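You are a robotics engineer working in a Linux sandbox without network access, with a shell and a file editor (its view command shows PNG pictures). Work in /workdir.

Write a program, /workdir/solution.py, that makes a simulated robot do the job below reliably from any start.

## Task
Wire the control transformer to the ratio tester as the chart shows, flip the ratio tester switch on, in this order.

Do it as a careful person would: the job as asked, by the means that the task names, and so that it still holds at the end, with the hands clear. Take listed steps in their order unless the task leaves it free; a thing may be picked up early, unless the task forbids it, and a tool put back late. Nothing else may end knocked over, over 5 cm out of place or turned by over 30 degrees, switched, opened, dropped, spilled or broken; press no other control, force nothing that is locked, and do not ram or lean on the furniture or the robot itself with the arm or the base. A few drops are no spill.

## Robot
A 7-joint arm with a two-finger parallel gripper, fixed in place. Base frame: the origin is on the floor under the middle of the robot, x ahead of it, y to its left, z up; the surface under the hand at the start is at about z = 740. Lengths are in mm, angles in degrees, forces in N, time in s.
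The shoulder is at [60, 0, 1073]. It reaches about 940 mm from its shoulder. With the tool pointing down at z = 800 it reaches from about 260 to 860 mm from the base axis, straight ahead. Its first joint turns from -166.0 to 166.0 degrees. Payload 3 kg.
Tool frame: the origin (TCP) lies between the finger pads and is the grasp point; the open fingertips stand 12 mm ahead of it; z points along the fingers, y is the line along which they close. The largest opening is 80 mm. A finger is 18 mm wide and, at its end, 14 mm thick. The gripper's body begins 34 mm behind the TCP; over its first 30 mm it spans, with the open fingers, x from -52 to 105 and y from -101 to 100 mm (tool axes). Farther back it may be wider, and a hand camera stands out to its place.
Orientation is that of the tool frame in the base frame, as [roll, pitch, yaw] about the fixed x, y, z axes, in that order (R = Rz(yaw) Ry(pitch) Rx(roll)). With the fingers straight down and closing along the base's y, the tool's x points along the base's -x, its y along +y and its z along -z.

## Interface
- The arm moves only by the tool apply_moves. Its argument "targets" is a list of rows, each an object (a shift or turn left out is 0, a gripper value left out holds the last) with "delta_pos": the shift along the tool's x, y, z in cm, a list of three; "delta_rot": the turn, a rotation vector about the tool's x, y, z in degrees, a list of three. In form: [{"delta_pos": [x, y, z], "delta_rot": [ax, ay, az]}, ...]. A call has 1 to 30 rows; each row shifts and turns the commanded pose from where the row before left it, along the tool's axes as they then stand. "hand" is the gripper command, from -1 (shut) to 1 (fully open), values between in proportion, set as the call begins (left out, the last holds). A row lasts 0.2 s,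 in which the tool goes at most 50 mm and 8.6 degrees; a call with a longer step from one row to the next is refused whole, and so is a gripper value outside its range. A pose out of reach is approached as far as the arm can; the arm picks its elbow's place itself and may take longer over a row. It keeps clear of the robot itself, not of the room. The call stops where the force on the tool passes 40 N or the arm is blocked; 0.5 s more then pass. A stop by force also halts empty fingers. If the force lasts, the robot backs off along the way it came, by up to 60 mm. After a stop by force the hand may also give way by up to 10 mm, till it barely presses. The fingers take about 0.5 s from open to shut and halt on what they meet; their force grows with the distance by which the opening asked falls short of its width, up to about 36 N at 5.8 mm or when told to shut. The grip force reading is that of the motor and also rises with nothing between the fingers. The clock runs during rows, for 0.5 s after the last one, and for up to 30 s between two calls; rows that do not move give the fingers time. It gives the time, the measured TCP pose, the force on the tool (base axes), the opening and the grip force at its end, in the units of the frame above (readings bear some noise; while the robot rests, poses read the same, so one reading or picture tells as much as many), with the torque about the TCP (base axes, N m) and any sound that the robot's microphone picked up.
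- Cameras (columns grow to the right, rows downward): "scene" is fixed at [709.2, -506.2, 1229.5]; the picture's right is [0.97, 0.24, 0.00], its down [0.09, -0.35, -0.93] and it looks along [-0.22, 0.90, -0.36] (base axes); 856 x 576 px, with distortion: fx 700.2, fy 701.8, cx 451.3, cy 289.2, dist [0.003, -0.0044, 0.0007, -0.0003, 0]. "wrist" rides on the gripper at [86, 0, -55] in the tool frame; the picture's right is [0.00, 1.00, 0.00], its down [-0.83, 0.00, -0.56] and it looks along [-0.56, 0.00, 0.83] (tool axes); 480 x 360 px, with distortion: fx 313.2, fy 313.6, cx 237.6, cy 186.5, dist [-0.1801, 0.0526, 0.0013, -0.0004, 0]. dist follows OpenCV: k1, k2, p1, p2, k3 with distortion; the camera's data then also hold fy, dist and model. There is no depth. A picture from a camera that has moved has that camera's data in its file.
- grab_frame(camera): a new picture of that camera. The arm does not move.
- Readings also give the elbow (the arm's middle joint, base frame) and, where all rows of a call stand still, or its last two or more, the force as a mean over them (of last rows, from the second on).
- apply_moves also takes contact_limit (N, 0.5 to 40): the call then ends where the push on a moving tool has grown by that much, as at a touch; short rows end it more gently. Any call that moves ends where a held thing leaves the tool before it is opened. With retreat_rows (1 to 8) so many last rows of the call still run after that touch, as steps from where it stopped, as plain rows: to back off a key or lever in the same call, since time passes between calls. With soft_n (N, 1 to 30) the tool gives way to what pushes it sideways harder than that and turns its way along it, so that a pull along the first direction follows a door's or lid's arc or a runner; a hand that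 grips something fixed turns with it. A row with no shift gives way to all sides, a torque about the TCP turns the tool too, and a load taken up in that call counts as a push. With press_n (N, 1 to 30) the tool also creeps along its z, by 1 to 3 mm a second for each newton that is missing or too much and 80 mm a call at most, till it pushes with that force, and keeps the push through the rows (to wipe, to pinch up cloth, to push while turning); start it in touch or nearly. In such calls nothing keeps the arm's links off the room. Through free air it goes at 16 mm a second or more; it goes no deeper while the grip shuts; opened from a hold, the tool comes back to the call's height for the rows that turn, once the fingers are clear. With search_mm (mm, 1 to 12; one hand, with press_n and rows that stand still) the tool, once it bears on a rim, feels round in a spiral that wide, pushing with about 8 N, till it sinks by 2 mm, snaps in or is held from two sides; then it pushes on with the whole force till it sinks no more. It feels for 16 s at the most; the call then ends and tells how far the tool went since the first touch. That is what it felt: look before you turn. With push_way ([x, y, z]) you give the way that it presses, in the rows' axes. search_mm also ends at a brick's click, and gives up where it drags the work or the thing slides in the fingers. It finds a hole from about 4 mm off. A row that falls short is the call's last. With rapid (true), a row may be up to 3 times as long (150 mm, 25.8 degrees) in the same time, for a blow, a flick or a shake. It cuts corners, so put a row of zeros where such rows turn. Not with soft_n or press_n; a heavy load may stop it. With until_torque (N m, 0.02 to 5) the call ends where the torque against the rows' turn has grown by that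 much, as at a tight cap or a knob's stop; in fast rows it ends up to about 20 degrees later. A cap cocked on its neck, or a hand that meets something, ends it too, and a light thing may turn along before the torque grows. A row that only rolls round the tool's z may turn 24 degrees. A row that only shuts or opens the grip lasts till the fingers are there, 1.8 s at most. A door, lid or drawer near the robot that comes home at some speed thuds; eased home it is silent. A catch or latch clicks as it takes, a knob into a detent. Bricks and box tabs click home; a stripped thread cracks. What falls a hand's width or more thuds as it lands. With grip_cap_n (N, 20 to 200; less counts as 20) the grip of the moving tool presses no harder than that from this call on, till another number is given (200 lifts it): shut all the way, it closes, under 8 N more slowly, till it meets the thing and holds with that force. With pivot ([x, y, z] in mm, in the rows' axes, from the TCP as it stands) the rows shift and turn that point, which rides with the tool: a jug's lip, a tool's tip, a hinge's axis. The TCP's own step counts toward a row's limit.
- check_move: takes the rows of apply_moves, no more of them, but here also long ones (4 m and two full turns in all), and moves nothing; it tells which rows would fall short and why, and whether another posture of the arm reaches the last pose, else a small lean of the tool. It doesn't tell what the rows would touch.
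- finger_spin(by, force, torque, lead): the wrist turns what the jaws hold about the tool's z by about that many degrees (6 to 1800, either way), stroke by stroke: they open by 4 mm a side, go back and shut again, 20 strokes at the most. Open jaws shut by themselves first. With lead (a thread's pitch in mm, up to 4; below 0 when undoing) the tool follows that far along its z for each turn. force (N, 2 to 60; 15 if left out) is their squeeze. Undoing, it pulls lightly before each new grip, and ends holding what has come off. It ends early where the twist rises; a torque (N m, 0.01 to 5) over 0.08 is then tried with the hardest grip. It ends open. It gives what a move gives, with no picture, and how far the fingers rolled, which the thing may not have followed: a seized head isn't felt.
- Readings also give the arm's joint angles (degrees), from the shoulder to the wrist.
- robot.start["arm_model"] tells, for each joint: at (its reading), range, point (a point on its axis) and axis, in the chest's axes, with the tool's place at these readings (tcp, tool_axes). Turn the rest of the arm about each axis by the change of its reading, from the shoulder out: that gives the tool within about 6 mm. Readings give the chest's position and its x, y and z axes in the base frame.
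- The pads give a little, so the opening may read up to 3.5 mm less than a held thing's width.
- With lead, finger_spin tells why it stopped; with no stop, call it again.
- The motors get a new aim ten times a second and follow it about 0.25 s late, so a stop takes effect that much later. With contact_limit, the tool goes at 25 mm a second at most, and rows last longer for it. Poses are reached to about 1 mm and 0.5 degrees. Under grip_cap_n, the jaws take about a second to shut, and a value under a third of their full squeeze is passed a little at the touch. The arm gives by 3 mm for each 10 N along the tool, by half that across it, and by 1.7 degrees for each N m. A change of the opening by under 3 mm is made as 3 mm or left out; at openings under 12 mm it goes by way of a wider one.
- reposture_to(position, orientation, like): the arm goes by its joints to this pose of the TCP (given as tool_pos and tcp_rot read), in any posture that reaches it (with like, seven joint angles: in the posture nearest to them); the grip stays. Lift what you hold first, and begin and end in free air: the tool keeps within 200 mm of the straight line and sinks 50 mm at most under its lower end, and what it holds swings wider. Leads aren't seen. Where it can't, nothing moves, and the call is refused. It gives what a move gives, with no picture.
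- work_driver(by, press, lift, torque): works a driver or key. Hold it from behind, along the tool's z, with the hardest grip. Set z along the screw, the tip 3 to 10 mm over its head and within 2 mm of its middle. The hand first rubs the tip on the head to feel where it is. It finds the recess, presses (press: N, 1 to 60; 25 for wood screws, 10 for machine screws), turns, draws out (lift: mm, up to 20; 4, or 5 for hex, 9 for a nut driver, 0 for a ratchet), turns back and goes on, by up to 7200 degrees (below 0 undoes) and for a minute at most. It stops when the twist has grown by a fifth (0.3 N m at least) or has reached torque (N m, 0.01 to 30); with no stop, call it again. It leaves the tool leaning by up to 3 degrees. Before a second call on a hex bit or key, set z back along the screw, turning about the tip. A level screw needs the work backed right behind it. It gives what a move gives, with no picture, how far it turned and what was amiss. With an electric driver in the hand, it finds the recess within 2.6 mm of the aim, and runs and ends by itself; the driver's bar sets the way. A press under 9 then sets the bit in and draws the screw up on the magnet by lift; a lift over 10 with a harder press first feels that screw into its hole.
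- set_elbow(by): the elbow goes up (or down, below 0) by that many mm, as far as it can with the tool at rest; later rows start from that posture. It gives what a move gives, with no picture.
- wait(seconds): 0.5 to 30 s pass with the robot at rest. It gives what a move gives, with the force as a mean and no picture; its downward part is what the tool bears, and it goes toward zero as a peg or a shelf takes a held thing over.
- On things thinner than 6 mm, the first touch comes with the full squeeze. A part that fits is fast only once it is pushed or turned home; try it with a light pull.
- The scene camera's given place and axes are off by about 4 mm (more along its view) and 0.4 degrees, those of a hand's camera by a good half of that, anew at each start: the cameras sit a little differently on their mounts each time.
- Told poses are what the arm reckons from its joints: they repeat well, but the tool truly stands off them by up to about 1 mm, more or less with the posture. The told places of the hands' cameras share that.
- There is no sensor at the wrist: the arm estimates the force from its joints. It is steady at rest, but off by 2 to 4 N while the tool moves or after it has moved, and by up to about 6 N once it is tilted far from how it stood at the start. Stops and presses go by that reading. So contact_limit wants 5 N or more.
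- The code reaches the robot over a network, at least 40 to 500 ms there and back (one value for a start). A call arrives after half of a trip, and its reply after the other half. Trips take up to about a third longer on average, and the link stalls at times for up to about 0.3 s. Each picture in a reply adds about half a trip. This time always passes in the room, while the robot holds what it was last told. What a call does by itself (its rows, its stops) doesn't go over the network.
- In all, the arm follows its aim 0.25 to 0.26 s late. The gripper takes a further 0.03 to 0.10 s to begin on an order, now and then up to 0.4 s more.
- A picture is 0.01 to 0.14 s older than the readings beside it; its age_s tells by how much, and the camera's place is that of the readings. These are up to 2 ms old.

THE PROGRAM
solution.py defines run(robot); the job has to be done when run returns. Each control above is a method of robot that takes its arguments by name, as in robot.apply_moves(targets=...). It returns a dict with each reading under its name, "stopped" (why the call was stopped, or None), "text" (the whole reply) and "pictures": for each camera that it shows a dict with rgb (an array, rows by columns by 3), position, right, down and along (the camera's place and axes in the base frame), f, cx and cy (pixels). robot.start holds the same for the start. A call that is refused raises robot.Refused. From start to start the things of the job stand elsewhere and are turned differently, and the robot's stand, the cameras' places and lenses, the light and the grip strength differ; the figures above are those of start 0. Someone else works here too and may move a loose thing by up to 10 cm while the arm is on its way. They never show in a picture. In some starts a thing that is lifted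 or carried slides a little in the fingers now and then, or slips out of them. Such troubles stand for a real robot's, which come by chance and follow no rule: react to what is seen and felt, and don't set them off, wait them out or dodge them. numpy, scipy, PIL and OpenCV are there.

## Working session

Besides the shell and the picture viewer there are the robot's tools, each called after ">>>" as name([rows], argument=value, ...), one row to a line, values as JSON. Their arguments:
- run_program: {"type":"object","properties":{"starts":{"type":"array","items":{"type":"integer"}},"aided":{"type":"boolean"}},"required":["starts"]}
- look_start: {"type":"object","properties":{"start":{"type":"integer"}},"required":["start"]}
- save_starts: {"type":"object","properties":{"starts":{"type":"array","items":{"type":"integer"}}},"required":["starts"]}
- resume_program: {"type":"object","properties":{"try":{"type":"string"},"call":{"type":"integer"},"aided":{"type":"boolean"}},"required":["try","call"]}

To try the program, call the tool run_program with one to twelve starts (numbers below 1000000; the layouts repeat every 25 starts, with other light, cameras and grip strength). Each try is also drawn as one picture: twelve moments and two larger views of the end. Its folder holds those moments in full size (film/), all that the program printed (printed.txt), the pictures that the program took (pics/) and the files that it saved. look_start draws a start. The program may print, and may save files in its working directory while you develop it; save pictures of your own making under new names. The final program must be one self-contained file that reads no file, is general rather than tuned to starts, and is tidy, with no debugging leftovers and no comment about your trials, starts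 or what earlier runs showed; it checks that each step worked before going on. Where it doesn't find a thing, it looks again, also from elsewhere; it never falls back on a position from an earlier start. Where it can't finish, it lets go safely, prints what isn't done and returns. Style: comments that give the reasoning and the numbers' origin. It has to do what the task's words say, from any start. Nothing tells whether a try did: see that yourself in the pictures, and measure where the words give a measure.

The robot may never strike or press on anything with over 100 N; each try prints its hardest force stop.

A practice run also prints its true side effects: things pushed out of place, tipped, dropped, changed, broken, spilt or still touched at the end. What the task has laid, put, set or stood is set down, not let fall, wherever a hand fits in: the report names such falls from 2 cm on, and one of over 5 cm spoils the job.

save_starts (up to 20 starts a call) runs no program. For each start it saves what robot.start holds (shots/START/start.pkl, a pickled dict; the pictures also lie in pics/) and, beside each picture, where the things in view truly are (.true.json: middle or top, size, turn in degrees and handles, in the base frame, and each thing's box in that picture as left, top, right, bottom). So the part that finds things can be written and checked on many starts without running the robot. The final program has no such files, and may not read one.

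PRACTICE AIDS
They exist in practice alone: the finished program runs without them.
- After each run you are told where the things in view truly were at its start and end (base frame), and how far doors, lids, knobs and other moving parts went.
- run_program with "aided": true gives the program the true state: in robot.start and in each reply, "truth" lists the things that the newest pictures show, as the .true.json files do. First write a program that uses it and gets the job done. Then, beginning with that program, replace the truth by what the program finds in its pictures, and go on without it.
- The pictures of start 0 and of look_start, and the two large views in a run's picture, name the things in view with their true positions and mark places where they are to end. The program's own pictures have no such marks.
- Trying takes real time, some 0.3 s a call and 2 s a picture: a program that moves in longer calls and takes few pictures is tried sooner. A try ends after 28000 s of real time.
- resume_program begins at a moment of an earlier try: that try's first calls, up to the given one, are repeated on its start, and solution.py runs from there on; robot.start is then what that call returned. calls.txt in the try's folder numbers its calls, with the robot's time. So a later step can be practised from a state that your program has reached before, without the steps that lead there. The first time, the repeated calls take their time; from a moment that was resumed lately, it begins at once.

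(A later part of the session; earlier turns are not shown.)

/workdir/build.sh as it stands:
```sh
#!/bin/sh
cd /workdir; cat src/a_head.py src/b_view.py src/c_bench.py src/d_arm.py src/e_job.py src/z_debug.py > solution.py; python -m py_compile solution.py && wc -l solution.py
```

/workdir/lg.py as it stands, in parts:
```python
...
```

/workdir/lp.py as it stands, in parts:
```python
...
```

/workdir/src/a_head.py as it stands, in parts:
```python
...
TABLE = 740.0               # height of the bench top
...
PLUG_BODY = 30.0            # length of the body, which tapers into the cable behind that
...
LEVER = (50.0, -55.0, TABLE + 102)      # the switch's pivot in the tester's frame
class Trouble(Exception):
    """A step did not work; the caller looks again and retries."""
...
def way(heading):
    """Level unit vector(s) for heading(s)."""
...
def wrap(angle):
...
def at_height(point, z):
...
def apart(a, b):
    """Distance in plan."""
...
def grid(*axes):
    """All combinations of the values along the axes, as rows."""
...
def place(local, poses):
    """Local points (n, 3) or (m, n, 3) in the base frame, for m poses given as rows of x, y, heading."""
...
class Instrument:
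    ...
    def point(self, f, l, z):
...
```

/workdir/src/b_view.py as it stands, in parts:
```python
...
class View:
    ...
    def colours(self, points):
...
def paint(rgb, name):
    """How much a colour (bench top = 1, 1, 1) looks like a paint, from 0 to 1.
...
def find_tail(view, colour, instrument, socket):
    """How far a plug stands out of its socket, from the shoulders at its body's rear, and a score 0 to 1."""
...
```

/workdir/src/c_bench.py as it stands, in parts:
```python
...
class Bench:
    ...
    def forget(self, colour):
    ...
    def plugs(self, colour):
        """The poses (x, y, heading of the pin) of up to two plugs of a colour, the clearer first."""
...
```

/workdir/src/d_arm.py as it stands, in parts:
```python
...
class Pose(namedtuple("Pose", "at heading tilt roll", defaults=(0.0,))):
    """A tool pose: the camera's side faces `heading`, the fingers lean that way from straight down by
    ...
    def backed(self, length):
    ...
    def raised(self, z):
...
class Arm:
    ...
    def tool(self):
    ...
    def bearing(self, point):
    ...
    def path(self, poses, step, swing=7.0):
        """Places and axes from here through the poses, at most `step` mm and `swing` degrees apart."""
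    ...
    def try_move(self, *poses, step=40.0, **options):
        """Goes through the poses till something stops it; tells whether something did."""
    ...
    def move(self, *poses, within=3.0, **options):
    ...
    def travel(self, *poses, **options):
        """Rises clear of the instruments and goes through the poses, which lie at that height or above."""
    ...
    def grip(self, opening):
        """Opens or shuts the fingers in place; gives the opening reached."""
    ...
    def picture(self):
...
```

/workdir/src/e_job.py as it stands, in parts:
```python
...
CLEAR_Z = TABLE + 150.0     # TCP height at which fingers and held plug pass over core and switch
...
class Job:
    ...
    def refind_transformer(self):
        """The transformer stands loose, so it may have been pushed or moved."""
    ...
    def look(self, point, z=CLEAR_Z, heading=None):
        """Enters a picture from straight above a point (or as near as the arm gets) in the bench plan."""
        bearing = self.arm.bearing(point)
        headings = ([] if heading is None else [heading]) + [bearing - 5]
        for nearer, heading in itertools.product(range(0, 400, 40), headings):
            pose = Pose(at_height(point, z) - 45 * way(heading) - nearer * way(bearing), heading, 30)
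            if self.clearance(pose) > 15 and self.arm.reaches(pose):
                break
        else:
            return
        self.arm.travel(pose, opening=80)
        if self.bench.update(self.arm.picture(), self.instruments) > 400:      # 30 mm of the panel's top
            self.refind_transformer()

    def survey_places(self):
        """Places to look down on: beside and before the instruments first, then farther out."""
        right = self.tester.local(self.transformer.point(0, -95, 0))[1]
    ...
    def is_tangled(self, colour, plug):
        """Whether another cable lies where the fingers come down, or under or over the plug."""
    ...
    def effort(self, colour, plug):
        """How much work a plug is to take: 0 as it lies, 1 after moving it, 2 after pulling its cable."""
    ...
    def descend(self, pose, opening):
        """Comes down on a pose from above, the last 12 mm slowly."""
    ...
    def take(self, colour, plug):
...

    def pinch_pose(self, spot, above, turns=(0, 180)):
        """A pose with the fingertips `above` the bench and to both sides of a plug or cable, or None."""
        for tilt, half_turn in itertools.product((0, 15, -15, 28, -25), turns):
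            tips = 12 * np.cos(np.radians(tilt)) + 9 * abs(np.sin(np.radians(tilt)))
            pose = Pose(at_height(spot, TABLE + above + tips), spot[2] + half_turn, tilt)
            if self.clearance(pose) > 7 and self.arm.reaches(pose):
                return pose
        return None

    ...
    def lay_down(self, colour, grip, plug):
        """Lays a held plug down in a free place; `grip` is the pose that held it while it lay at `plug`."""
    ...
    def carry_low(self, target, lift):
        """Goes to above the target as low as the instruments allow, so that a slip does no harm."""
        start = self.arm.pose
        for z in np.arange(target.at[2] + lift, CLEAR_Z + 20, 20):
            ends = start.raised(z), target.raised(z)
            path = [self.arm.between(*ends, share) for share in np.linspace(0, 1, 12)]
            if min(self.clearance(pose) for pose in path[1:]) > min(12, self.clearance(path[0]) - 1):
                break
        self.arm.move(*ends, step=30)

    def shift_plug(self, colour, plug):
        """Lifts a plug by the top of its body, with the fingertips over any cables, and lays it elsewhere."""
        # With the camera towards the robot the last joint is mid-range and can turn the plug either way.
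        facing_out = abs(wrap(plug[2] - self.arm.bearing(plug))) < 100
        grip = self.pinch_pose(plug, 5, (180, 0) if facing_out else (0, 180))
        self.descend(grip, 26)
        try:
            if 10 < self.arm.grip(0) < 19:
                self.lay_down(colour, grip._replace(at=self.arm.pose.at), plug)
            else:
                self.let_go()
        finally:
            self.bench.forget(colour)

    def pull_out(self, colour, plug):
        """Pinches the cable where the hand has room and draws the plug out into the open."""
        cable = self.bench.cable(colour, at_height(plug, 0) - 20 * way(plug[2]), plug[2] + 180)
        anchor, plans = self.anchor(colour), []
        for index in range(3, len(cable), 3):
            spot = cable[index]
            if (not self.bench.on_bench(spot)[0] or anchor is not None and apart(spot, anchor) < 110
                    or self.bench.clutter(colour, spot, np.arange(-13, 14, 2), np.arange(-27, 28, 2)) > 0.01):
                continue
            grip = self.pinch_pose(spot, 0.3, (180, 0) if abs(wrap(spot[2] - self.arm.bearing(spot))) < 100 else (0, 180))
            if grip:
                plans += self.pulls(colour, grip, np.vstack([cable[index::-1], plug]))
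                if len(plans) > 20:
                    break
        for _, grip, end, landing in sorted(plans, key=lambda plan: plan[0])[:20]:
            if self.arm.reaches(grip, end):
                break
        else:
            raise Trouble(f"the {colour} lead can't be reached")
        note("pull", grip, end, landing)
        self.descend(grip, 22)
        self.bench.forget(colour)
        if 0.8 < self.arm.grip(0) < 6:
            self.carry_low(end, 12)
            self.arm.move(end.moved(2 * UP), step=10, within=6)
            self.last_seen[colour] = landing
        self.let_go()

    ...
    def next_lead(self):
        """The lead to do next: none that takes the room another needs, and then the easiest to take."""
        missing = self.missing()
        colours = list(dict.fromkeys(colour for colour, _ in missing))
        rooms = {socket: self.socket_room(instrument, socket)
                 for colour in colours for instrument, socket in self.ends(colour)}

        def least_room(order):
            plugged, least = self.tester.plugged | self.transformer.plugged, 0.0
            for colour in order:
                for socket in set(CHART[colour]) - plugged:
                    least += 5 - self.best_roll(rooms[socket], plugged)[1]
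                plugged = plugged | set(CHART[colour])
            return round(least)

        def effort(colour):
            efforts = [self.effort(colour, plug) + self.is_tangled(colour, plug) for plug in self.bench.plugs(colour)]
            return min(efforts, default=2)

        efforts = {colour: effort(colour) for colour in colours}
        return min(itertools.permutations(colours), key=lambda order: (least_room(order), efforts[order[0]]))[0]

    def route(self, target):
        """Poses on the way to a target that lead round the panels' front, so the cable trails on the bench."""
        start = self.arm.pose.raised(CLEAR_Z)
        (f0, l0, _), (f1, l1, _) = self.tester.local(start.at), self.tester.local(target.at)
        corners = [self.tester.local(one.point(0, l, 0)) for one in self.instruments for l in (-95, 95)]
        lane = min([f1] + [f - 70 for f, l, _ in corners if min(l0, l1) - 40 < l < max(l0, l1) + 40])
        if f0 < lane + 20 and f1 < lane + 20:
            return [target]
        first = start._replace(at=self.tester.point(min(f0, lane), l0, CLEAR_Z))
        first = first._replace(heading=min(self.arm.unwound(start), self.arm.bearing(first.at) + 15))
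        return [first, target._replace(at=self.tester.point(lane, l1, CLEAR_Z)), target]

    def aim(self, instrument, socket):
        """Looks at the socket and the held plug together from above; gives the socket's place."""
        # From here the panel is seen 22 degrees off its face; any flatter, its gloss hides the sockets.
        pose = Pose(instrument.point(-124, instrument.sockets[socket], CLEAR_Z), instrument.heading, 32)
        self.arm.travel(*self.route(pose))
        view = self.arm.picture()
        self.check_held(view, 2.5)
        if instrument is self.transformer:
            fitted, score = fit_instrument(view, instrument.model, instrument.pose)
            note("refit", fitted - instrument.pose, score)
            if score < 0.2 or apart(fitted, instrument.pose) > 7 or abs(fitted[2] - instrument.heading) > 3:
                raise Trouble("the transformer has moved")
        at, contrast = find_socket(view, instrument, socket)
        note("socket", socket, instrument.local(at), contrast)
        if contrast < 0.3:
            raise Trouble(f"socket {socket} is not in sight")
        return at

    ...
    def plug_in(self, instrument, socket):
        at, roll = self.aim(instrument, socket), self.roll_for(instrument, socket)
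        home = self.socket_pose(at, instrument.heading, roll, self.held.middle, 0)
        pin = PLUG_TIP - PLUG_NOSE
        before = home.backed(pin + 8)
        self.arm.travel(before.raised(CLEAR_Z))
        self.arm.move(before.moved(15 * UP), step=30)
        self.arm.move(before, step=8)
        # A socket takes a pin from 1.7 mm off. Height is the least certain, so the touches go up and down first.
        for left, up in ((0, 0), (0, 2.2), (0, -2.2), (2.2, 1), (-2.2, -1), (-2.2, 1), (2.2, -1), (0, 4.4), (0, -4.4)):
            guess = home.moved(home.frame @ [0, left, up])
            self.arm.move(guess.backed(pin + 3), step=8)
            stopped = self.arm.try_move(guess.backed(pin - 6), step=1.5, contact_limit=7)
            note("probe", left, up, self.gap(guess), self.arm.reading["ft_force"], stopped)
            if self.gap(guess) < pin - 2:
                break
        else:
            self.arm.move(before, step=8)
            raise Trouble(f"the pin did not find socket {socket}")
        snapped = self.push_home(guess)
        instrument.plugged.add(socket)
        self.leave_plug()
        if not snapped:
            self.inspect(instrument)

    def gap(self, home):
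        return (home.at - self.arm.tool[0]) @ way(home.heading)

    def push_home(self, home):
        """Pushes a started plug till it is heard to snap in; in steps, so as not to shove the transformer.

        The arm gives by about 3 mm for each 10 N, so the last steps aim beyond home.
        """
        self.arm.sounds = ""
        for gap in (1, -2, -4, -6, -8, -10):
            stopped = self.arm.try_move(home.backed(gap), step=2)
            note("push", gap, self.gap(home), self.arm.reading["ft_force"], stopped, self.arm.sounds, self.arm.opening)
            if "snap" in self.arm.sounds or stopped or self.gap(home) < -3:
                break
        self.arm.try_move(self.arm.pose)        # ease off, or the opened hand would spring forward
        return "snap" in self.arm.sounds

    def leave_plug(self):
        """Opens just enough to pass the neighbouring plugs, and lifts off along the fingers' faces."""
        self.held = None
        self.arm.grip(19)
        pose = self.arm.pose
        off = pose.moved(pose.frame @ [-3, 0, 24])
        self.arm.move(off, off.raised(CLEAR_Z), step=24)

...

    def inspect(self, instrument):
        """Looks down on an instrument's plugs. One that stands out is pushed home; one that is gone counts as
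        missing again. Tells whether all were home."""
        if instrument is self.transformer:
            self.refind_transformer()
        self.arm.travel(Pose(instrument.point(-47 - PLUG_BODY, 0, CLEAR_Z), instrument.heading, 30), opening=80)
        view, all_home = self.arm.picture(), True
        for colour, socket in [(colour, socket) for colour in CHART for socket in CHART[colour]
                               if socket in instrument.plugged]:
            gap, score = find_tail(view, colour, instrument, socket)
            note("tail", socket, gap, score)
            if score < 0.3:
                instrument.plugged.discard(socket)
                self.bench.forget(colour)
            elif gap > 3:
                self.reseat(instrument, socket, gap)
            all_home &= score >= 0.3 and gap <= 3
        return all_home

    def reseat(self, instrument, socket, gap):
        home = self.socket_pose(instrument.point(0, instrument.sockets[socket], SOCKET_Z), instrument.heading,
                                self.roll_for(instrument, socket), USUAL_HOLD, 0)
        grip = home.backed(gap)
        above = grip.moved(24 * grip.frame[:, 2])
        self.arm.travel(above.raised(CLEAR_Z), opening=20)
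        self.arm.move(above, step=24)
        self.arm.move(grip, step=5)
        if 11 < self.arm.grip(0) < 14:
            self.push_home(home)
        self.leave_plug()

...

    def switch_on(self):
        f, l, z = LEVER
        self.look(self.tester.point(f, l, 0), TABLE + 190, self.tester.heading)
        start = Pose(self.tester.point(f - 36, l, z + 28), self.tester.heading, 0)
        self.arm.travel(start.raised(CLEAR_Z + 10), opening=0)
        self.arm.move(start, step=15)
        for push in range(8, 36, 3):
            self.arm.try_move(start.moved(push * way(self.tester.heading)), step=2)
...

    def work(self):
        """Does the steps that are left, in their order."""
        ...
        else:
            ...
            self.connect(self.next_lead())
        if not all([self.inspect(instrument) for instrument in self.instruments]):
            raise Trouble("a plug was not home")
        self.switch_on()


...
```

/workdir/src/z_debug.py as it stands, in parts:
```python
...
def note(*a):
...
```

View /workdir/v/p.png

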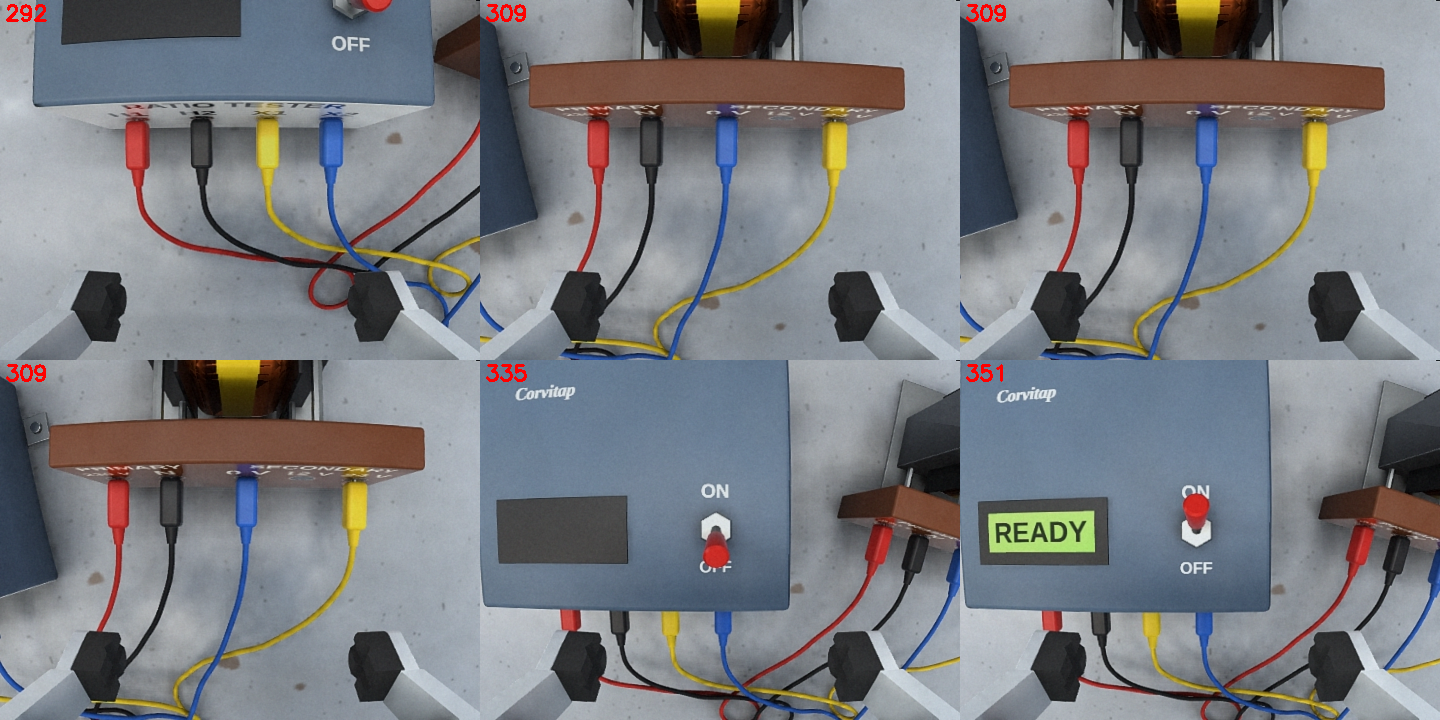

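View /workdir/v/p1.png

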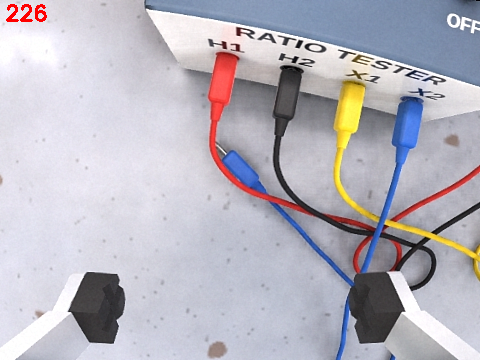

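```bash
cd /workdir; awk -F'[][|]' '$2>=205 && $2<=256' runs/014_start5/notes.txt | cut -c1-150; python lg.py 014_start5 214 240 t | cut -c1-200 | grep -v check; grep -h probe runs/014*/notes.txt | cut -d' ' -f3- | tr '\n' ';'; python lp.py 014_start5 218 222 240
```

```text
[212|283s] fetch yellow [ 576.5 -365.2  307. ] 0
[219|292s] nose [ 0.  -0.1] 0.85 12.20
[221|298s] nose [-0.2 -0.1] 0.84 12.10
[221|298s] socket X1 [  1.5 -19.4 790. ] 0.45
[221|298s] roll 0 5.00
[226|307s] probe 0 0 12.95 [-1.6, 1.1, 0.4] True
[228|310s] probe 0 2.20 14.15 [-1.7, 1.7, 2.4] True
[230|314s] probe 0 -2.20 9.75 [-2.1, 2.0, 3.0] True
[231|316s] push 1 6.85 [-19.6, -3.1, 6.0] False  12.10
[232|318s] push -2 5.95 [-23.9, -3.6, 5.9] False  12.10
[233|320s] push -4 4.75 [-26.4, -4.7, 6.2] False  12.10
[234|322s] push -6 4.25 [-31.1, -7.6, 10.1] False  12.10
[235|324s] push -8 4.25 [-3.4, -0.7, 4.6] True  12.10
[240|331s] tail H1 -0.36 0.96
[240|331s] tail H2 -0.17 0.97
[240|331s] tail X1 3.23 0.96
[240|331s] roll 0 5.00
[245|339s] push 1 3.18 [-6.9, 0.5, 3.9] False  12.10
[246|340s] push -2 2.88 [-15.7, 0.0, 7.2] False  12.10
[247|342s] push -4 1.58 [-16.1, -0.9, 7.0] False  12.10
[248|344s] push -6 -0.52 [-16.6, -1.9, 6.4] False snap 12.10
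214 apply 2 {'hand': -0.3} 286.0 [572.7, -360.3, 889.9] [-179.9, -24.5, -53.0] [-53, 24, 15, 123, -49, 15, -121] [-0.5, -0.1, 3.5] 28.3  
215 apply 4 {} 287.7 [573.4, -360.2, 768.4] [-179.9, -24.9, -53.0] [-39, 40, -3, 114, -69, 4, -99] [0.3, 0.6, 2.3] 28.3  
216 apply 3 {} 289.1 [573.0, -359.3, 755.5] [-180.0, -24.8, -52.9] [-37, 42, -4, 113, -71, 3, -97] [0.6, 0.1, 2.1] 28.3  
217 apply 1 {'hand': -1.0} 290.4 [573.2, -358.9, 755.8] [-179.7, -25.3, -53.0] [-36, 42, -6, 113, -72, 2, -95] [0.4, 0.0, 2.7] 12.2  
218 apply 1 {} 291.5 [571.4, -359.1, 790.7] [-179.9, -25.0, -52.9] [-41, 37, 0, 116, -67, 5, -102] [0.5, 0.2, 2.7] 12.2  
219 pic [('red plug', [577.0, 285.0, 790.0], -90.0), ('red plug', [641.0, 41.0, 790.0], -95.0), ('black plug', [637.0, 7.0, 790.0], -96.0), ('black plug', [576.0, 245.0, 790.0], -90.0), ('yellow plug'
220 apply 22 {} 298.2 [465.7, 204.9, 889.4] [-180.0, -32.0, 0.0] [-10, 3, 31, 149, -99, 13, -63] [1.1, 0.9, 3.6] 12.1  
221 pic [('red plug', [577.0, 285.0, 790.0], -90.0), ('red plug', [641.0, 41.0, 790.0], -95.0), ('black plug', [637.0, 7.0, 790.0], -96.0), ('black plug', [576.0, 245.0, 790.0], -90.0), ('yellow plug'
222 apply 4 {} 300.5 [549.4, 205.0, 889.8] [-179.9, -25.1, 0.0] [-18, 15, 35, 138, -72, 15, -97] [-0.2, 2.1, 1.8] 12.1  
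223 apply 3 {} 302.2 [549.3, 204.7, 813.7] [-179.9, -25.1, 0.0] [-12, 27, 28, 132, -96, 17, -77] [-1.5, 0.4, 3.3] 12.1  
224 apply 2 {} 303.6 [548.8, 205.1, 799.3] [-179.9, -25.1, 0.0] [-11, 30, 28, 131, -99, 18, -74] [-1.0, 1.3, 2.3] 12.1  
225 apply 1 {} 304.7 [554.1, 205.4, 799.0] [-179.9, -25.0, 0.0] [-11, 30, 27, 130, -98, 18, -75] [-2.0, 1.5, 1.5] 12.1  
226 apply 6 {'contact_limit': 7} 306.8 [558.1, 205.3, 798.0] [-179.9, -24.9, 0.1] [-11, 31, 27, 129, -98, 18, -76] [-1.6, 1.1, 0.4] 12.1 stopped in row 6: the force on the tool changed by as much as w
227 apply 1 {} 308.1 [554.0, 205.5, 802.8] [-179.9, -25.0, -0.4] [-11, 30, 28, 130, -97, 18, -75] [0.0, 1.9, 1.7] 12.1  
228 apply 7 {'contact_limit': 7} 310.0 [556.9, 205.9, 802.7] [-179.9, -24.9, -0.4] [-11, 30, 27, 130, -97, 18, -76] [-1.7, 1.7, 2.4] 12.1 stopped in row 5: the force on the tool changed by as much as 
229 apply 1 {} 311.2 [554.0, 205.7, 797.6] [179.8, -25.4, 0.2] [-10, 30, 27, 130, -99, 18, -74] [-0.8, 1.4, 2.9] 12.1  
230 apply 7 {'contact_limit': 7} 313.8 [561.3, 205.1, 797.4] [179.8, -25.2, 0.0] [-10, 31, 27, 129, -98, 18, -76] [-2.1, 2.0, 3.0] 12.1 stopped in row 7: the force on the tool changed by as much as wa
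231 apply 5 {} 315.8 [564.2, 205.4, 797.8] [179.6, -24.4, -0.1] [-10, 31, 27, 128, -95, 18, -79] [-19.6, -3.1, 6.0] 12.1  
232 apply 5 {} 317.6 [565.1, 205.4, 797.7] [179.7, -24.2, -0.1] [-10, 31, 27, 128, -94, 18, -79] [-23.9, -3.6, 5.9] 12.1  
233 apply 5 {} 319.6 [566.3, 205.3, 798.2] [179.7, -23.7, -0.3] [-10, 31, 27, 128, -93, 18, -81] [-26.4, -4.7, 6.2] 12.1  
234 apply 6 {} 321.7 [566.8, 205.3, 798.2] [179.7, -23.8, -0.2] [-10, 32, 27, 128, -93, 18, -81] [-31.1, -7.6, 10.1] 12.1  
235 apply 7 {} 324.3 [566.8, 205.6, 798.3] [179.6, -23.7, -0.2] [-10, 31, 26, 128, -92, 18, -81] [-3.4, -0.7, 4.6] 12.1 stopped in row 7: the force on the tool passed its limit at 42 N (the readings a
236 apply 1 {} 325.4 [566.8, 205.6, 798.3] [179.7, -23.7, -0.2] [-10, 31, 26, 128, -92, 18, -81] [-5.9, 0.0, 5.6] 12.1  
237 apply 1 {'hand': -0.53} 327.4 [566.8, 205.6, 798.4] [179.7, -23.6, -0.2] [-10, 31, 26, 128, -92, 18, -81] [-1.3, 1.8, 2.6] 19.1  
238 apply 5 {} 329.4 [564.1, 205.6, 888.9] [179.7, -23.5, -0.2] [-17, 17, 35, 136, -66, 17, -103] [-0.5, 1.7, 0.8] 19.1  
239 apply 3 {'hand': 1.0} 330.9 [512.5, 224.7, 889.6] [-179.9, -30.3, -0.1] [-10, 10, 32, 141, -89, 15, -76] [1.4, 1.9, 2.0] 79.9  
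240 pic [('red plug', [577.0, 285.0, 790.0], -90.0), ('red plug', [641.0, 41.0, 790.0], -95.0), ('black plug', [637.0, 7.0, 790.0], -96.0), ('black plug', [576.0, 245.0, 790.0], -90.0), ('yellow plug'
0 0 9.14 [-2.0, -3.5, 0.0] False;0 0 9.78 [-1.4, -0.7, -1.1] True;0 0 8.68 [-2.2, -1.1, 1.2] False;0 0 9.49 [0.0, -0.3, -2.6] True;0 0 9.09 [-1.9, -3.6, -0.3] False;0 0 9.25 [-0.9, -3.4, -1.1] False;0 0 9.25 [-1.0, -6.9, -1.5] False;0 0 8.61 [-1.4, -0.7, 1.1] False;0 0 9.00 [-2.8, -2.2, 2.6] False;0 0 8.97 [-3.9, -4.7, 1.8] False;0 0 8.78 [-2.6, -4.0, 1.5] False;0 0 9.03 [-1.6, -2.2, 1.7] False;0 0 9.14 [-2.6, -3.2, 0.4] False;0 0 8.65 [-2.5, -1.2, 1.2] False;0 0 12.02 [1.0, 1.0, -0.1] True;0 2.20 13.58 [2.4, -0.1, 0.3] True;0 -2.20 9.34 [2.2, -2.5, -0.3] True;0 0 9.19 [-3.4, -2.8, -2.7] False;0 0 8.63 [-1.4, -2.7, -0.8] False;0 0 8.89 [-0.4, -4.2, 0.7] False;0 0 9.31 [-4.2, -3.5, 0.7] False;0 0 8.16 [0.0, 0.0, -2.7] False;0 0 8.81 [-3.5, -2.2, 0.3] False;0 0 10.30 [0.5, -3.2, -0.2] True;0 0 9.77 [-4.0, -6.6, -1.3] False;0 0 9.95 [-5.7, 2.3, 1.4] False;0 0 13.72 [-0.5, 1.1, 2.4] True;0 2.20 8.92 [-3.8, -0.6, 2.2] False;0 0 9.30 [-4.9, -0.5, 1.3] False;0 0 11.86 [-1.0, 0.2, 3.1] True;0 0 9.77 [-5.4, 0.0, 0.3] False;0 0 12.95 [-1.6, 1.1, 0.4] True;0 2.20 14.15 [-1.7, 1.7, 2.4] True;0 -2.20 9.75 [-2.1, 2.0, 3.0] True;0 0 8.80 [-3.3, 0.8, 3.3] False;0 0 9.90 [-3.9, 2.0, 2.5] False;
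```

View /workdir/v/p.png

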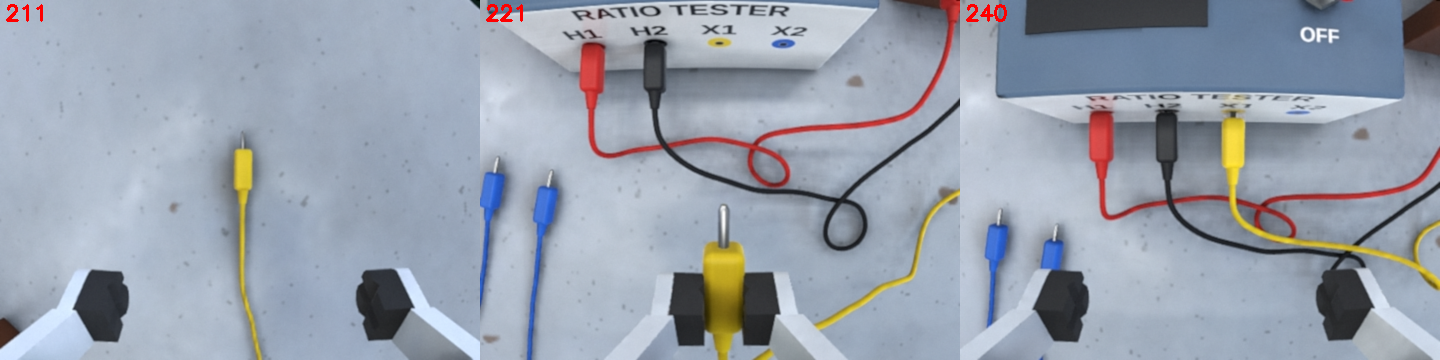

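```bash
cd /workdir; python - <<'EOF'
p='src/e_job.py'; s=open(p).read()
def rep(a,b,n=1):
    global s
    assert s.count(a)>=1, a
    s=s.replace(a,b)
rep('''    def pinch_pose(self, spot, above, turns=(0, 180)):
        """A pose with the fingertips `above` the bench and to both sides of a plug or cable, or None."""
        for tilt, half_turn in itertools.product((0, 15, -15, 28, -25), turns):
            tips = 12 * np.cos(np.radians(tilt)) + 9 * abs(np.sin(np.radians(tilt)))
            pose = Pose(at_height(spot, TABLE + above + tips), spot[2] + half_turn, tilt)
''','''    def pinch_pose(self, spot, above):
        """A pose with the fingertips `above` the bench and to both sides of a plug or cable, or None."""
        # With the camera towards the robot the last joint is mid-range and can turn the lead either way.
        turns = (180, 0) if abs(wrap(spot[2] - self.arm.bearing(spot))) < 100 else (0, 180)
        for skew, tilt, half_turn in itertools.product((0, 15, -15, 28, -28), (0, 15, -15, 28, -25), turns):
            tips = 12 * np.cos(np.radians(tilt)) + 9 * abs(np.sin(np.radians(tilt)))
            pose = Pose(at_height(spot, TABLE + above + tips), spot[2] + skew + half_turn, tilt)
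''')
a=s.index('        # With the camera towards the robot the last joint is mid-range and can turn the plug either way.'); b=s.index('    def pull_out')
s=s[:a]+'''        grip = self.pinch_pose(plug, 5)
        skew = wrap(2 * (grip.heading - plug[2])) / 2       # the jaws turn the plug by this much
        self.descend(grip, 26 + 0.4 * abs(skew))
        self.bench.forget(colour)
        if not 10 < self.arm.grip(0) < 19:
            raise Trouble(f"the fingers did not shut on the {colour} plug")
        self.lay_down(colour, grip._replace(at=self.arm.pose.at), plug + [0, 0, skew])

'''+s[b:]
rep('''self.pinch_pose(spot, 0.3, (180, 0) if abs(wrap(spot[2] - self.arm.bearing(spot))) < 100 else (0, 180))''','self.pinch_pose(spot, 0.3)')
rep('''        """The lead to do next: none that takes the room another needs, and then the easiest to take."""''',
'''        """The lead to do next: none that takes the room another needs, and of the others the one that lies
        nearest to the panels, where it would soon be covered by the cables hanging from them."""''')
a=s.index('        def effort(colour):'); b=s.index('    def route(self')
s=s[:a]+'''        middle = sum(one.point(-100, 0, 0) for one in self.instruments) / 2
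        far = {colour: min([apart(plug, middle) + 150 * self.is_tangled(colour, plug)
                            for plug in self.bench.plugs(colour)], default=1000) for colour in colours}
        return min(itertools.permutations(colours), key=lambda order: (least_room(order), far[order[0]]))[0]

'''+s[b:]
rep('''self.arm.travel(*self.route(pose))''','''self.arm.travel(*self.route(pose), contact_limit=SNAG)''')
rep('''self.arm.move(*ends, step=30)''','''self.arm.move(*ends, contact_limit=SNAG)''')
rep('''ROLLS =''','''SNAG = 14.0                 # a pull that means a caught cable; the force reading wanders by up to 6 N
ROLLS =''')
rep('''step=1.5, contact_limit=7)''','''step=1.5, contact_limit=12)''')
rep('''        self.arm.move(before, step=8)
        # A socket''','''        self.arm.move(before, step=8)
        # A socket''')
a=s.index('        snapped = self.push_home(guess)'); b=s.index('    def leave_plug')
s=s[:a]+'''        self.push_home(guess)
        instrument.plugged.add(socket)
        self.leave_plug()

    def gap(self, home):
        return (home.at - self.arm.tool[0]) @ way(home.heading)

    def push_home(self, home):
        """Pushes a started plug till it is heard to snap in; in steps, so as not to shove the transformer."""
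        self.arm.sounds = ""
        for _ in range(3):
            for gap in (1, -2, -4, -6, -8, -10):        # the arm gives by about 3 mm for each 10 N
                stopped = self.arm.try_move(home.backed(gap), step=2)
                push = -np.array(self.arm.reading["ft_force"]) @ way(home.heading)
                note("push", gap, self.gap(home), self.arm.reading["ft_force"] @ home.frame, stopped, self.arm.sounds, self.arm.opening)
                if "snap" in self.arm.sounds or stopped or push > 30 or self.gap(home) < -3:
                    break
            self.arm.try_move(self.arm.pose)        # ease off, or the opened hand would spring forward
            if "snap" in self.arm.sounds or self.gap(home) < 1:
                return
            self.arm.grip(19)       # it binds: a fresh grip lets it lie straight in the socket
            self.arm.move(home.backed(self.gap(home)))
            self.arm.grip(0)

'''+s[b:]
a=s.index('    def inspect(self'); b=s.index('    def reseat(self')
s=s[:a]+'''    def inspect(self, instrument):
        """Looks down on an instrument's plugs. One that is gone counts as missing again, and one that stands
        out of the row (the catch holds the last 3.5 mm) is pushed home."""
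        self.arm.travel(Pose(instrument.point(-47 - PLUG_BODY, 0, CLEAR_Z), instrument.heading, 30), opening=80)
        view = self.arm.picture()
        tails = {socket: find_tail(view, colour, instrument, socket)
                 for colour in CHART for socket in CHART[colour] if socket in instrument.plugged}
        note("tails", {k: (round(g, 1), round(c, 2)) for k, (g, c) in tails.items()})
        gaps = {socket: gap for socket, (gap, score) in tails.items() if score > 0.4}
        instrument.plugged = set(gaps)
        if len(gaps) < len(tails):
            raise Trouble(f"a plug has come out of the {instrument.name}")
        row = min(np.median(list(gaps.values())), 3.0)      # takes out the camera's error, which is under 3 mm
        for socket, gap in gaps.items():
            if gap - row > 2.5:
                self.reseat(instrument, socket, gap - row)

'''+s[b:]
a=s.index('    def switch_on(self'); b=s.index('    def work(self')
s=s[:a]+'''    def lever_lean(self):
        """How far the lever's red knob is seen ahead of its pivot: about -10 mm for off and 10 mm for on."""
        f, l, z = LEVER
        self.arm.travel(Pose(self.tester.point(f - 47, l, TABLE + 190), self.tester.heading, 30), opening=80)
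        spots = grid(np.arange(-25, 26), np.arange(-15, 16), [0])
        red = paint(self.arm.picture().colours(place(spots + [f, l, z + 22], self.tester.pose[None])[0]), "red")
        if red.sum() < 30:      # the knob covers about 130 square mm
            raise Trouble("the switch is not in sight")
        note("lever", red @ spots / red.sum(), red.sum())
        return red @ spots[:, 0] / red.sum()

    def switch_on(self):
        """Pushes the lever over with the shut fingers' edge, 16 mm above its pivot."""
        f, l, z = LEVER
        # The fingers meet the lever with the TCP 27 mm short of the pivot, it clicks over at 14 mm and
        # comes to its stop at 7 mm.
        for short in (9, 6, 3):
            if self.lever_lean() > 4:
                break
            end = Pose(self.tester.point(f - short, l, z + 28), self.tester.heading, 0)
            start = end.backed(38 - short)
            self.arm.travel(start.raised(CLEAR_Z + 10), opening=0)
            self.arm.move(start, step=15)
            self.arm.try_move(end, step=2)
            self.arm.move(end.backed(12), end.backed(12).raised(CLEAR_Z + 30), step=20)
        else:
            raise Trouble("the switch did not go over")
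        self.switched_on = True

'''+s[b:]
rep('''        if not all([self.inspect(instrument) for instrument in self.instruments]):
            raise Trouble("a plug was not home")
''','''        self.refind_transformer()
        for instrument in self.instruments:
            self.inspect(instrument)
''')
open(p,'w').write(s)
EOF
./build.sh; cat > chk.py <<'EOF'
# summary of runs: python chk.py 015
import sys,glob,re,os
for d in sorted(glob.glob(f'runs/{sys.argv[1]}_*'),key=lambda d:int(d.split('start')[1])):
    if not os.path.exists(d+'/notes.txt'): print(d,'no notes'); continue
    N=open(d+'/notes.txt').read().splitlines()
    f=[l.split()[2][:3]+l.split()[-1] for l in N if ' fetch ' in l]
    pr=sum(' probe ' in l for l in N); 
    print(d[5:],' '.join(f),'| probes',pr,'snaps',sum('snap' in l for l in N),'short',sum('travel short' in l for l in N),'trouble',sum('TROUBLE' in l for l in N))
    if len(sys.argv)>2:
        for l in N:
            if re.search(sys.argv[2],l): print('    ',l[:190])
EOF
```

```text
1394 solution.py
```

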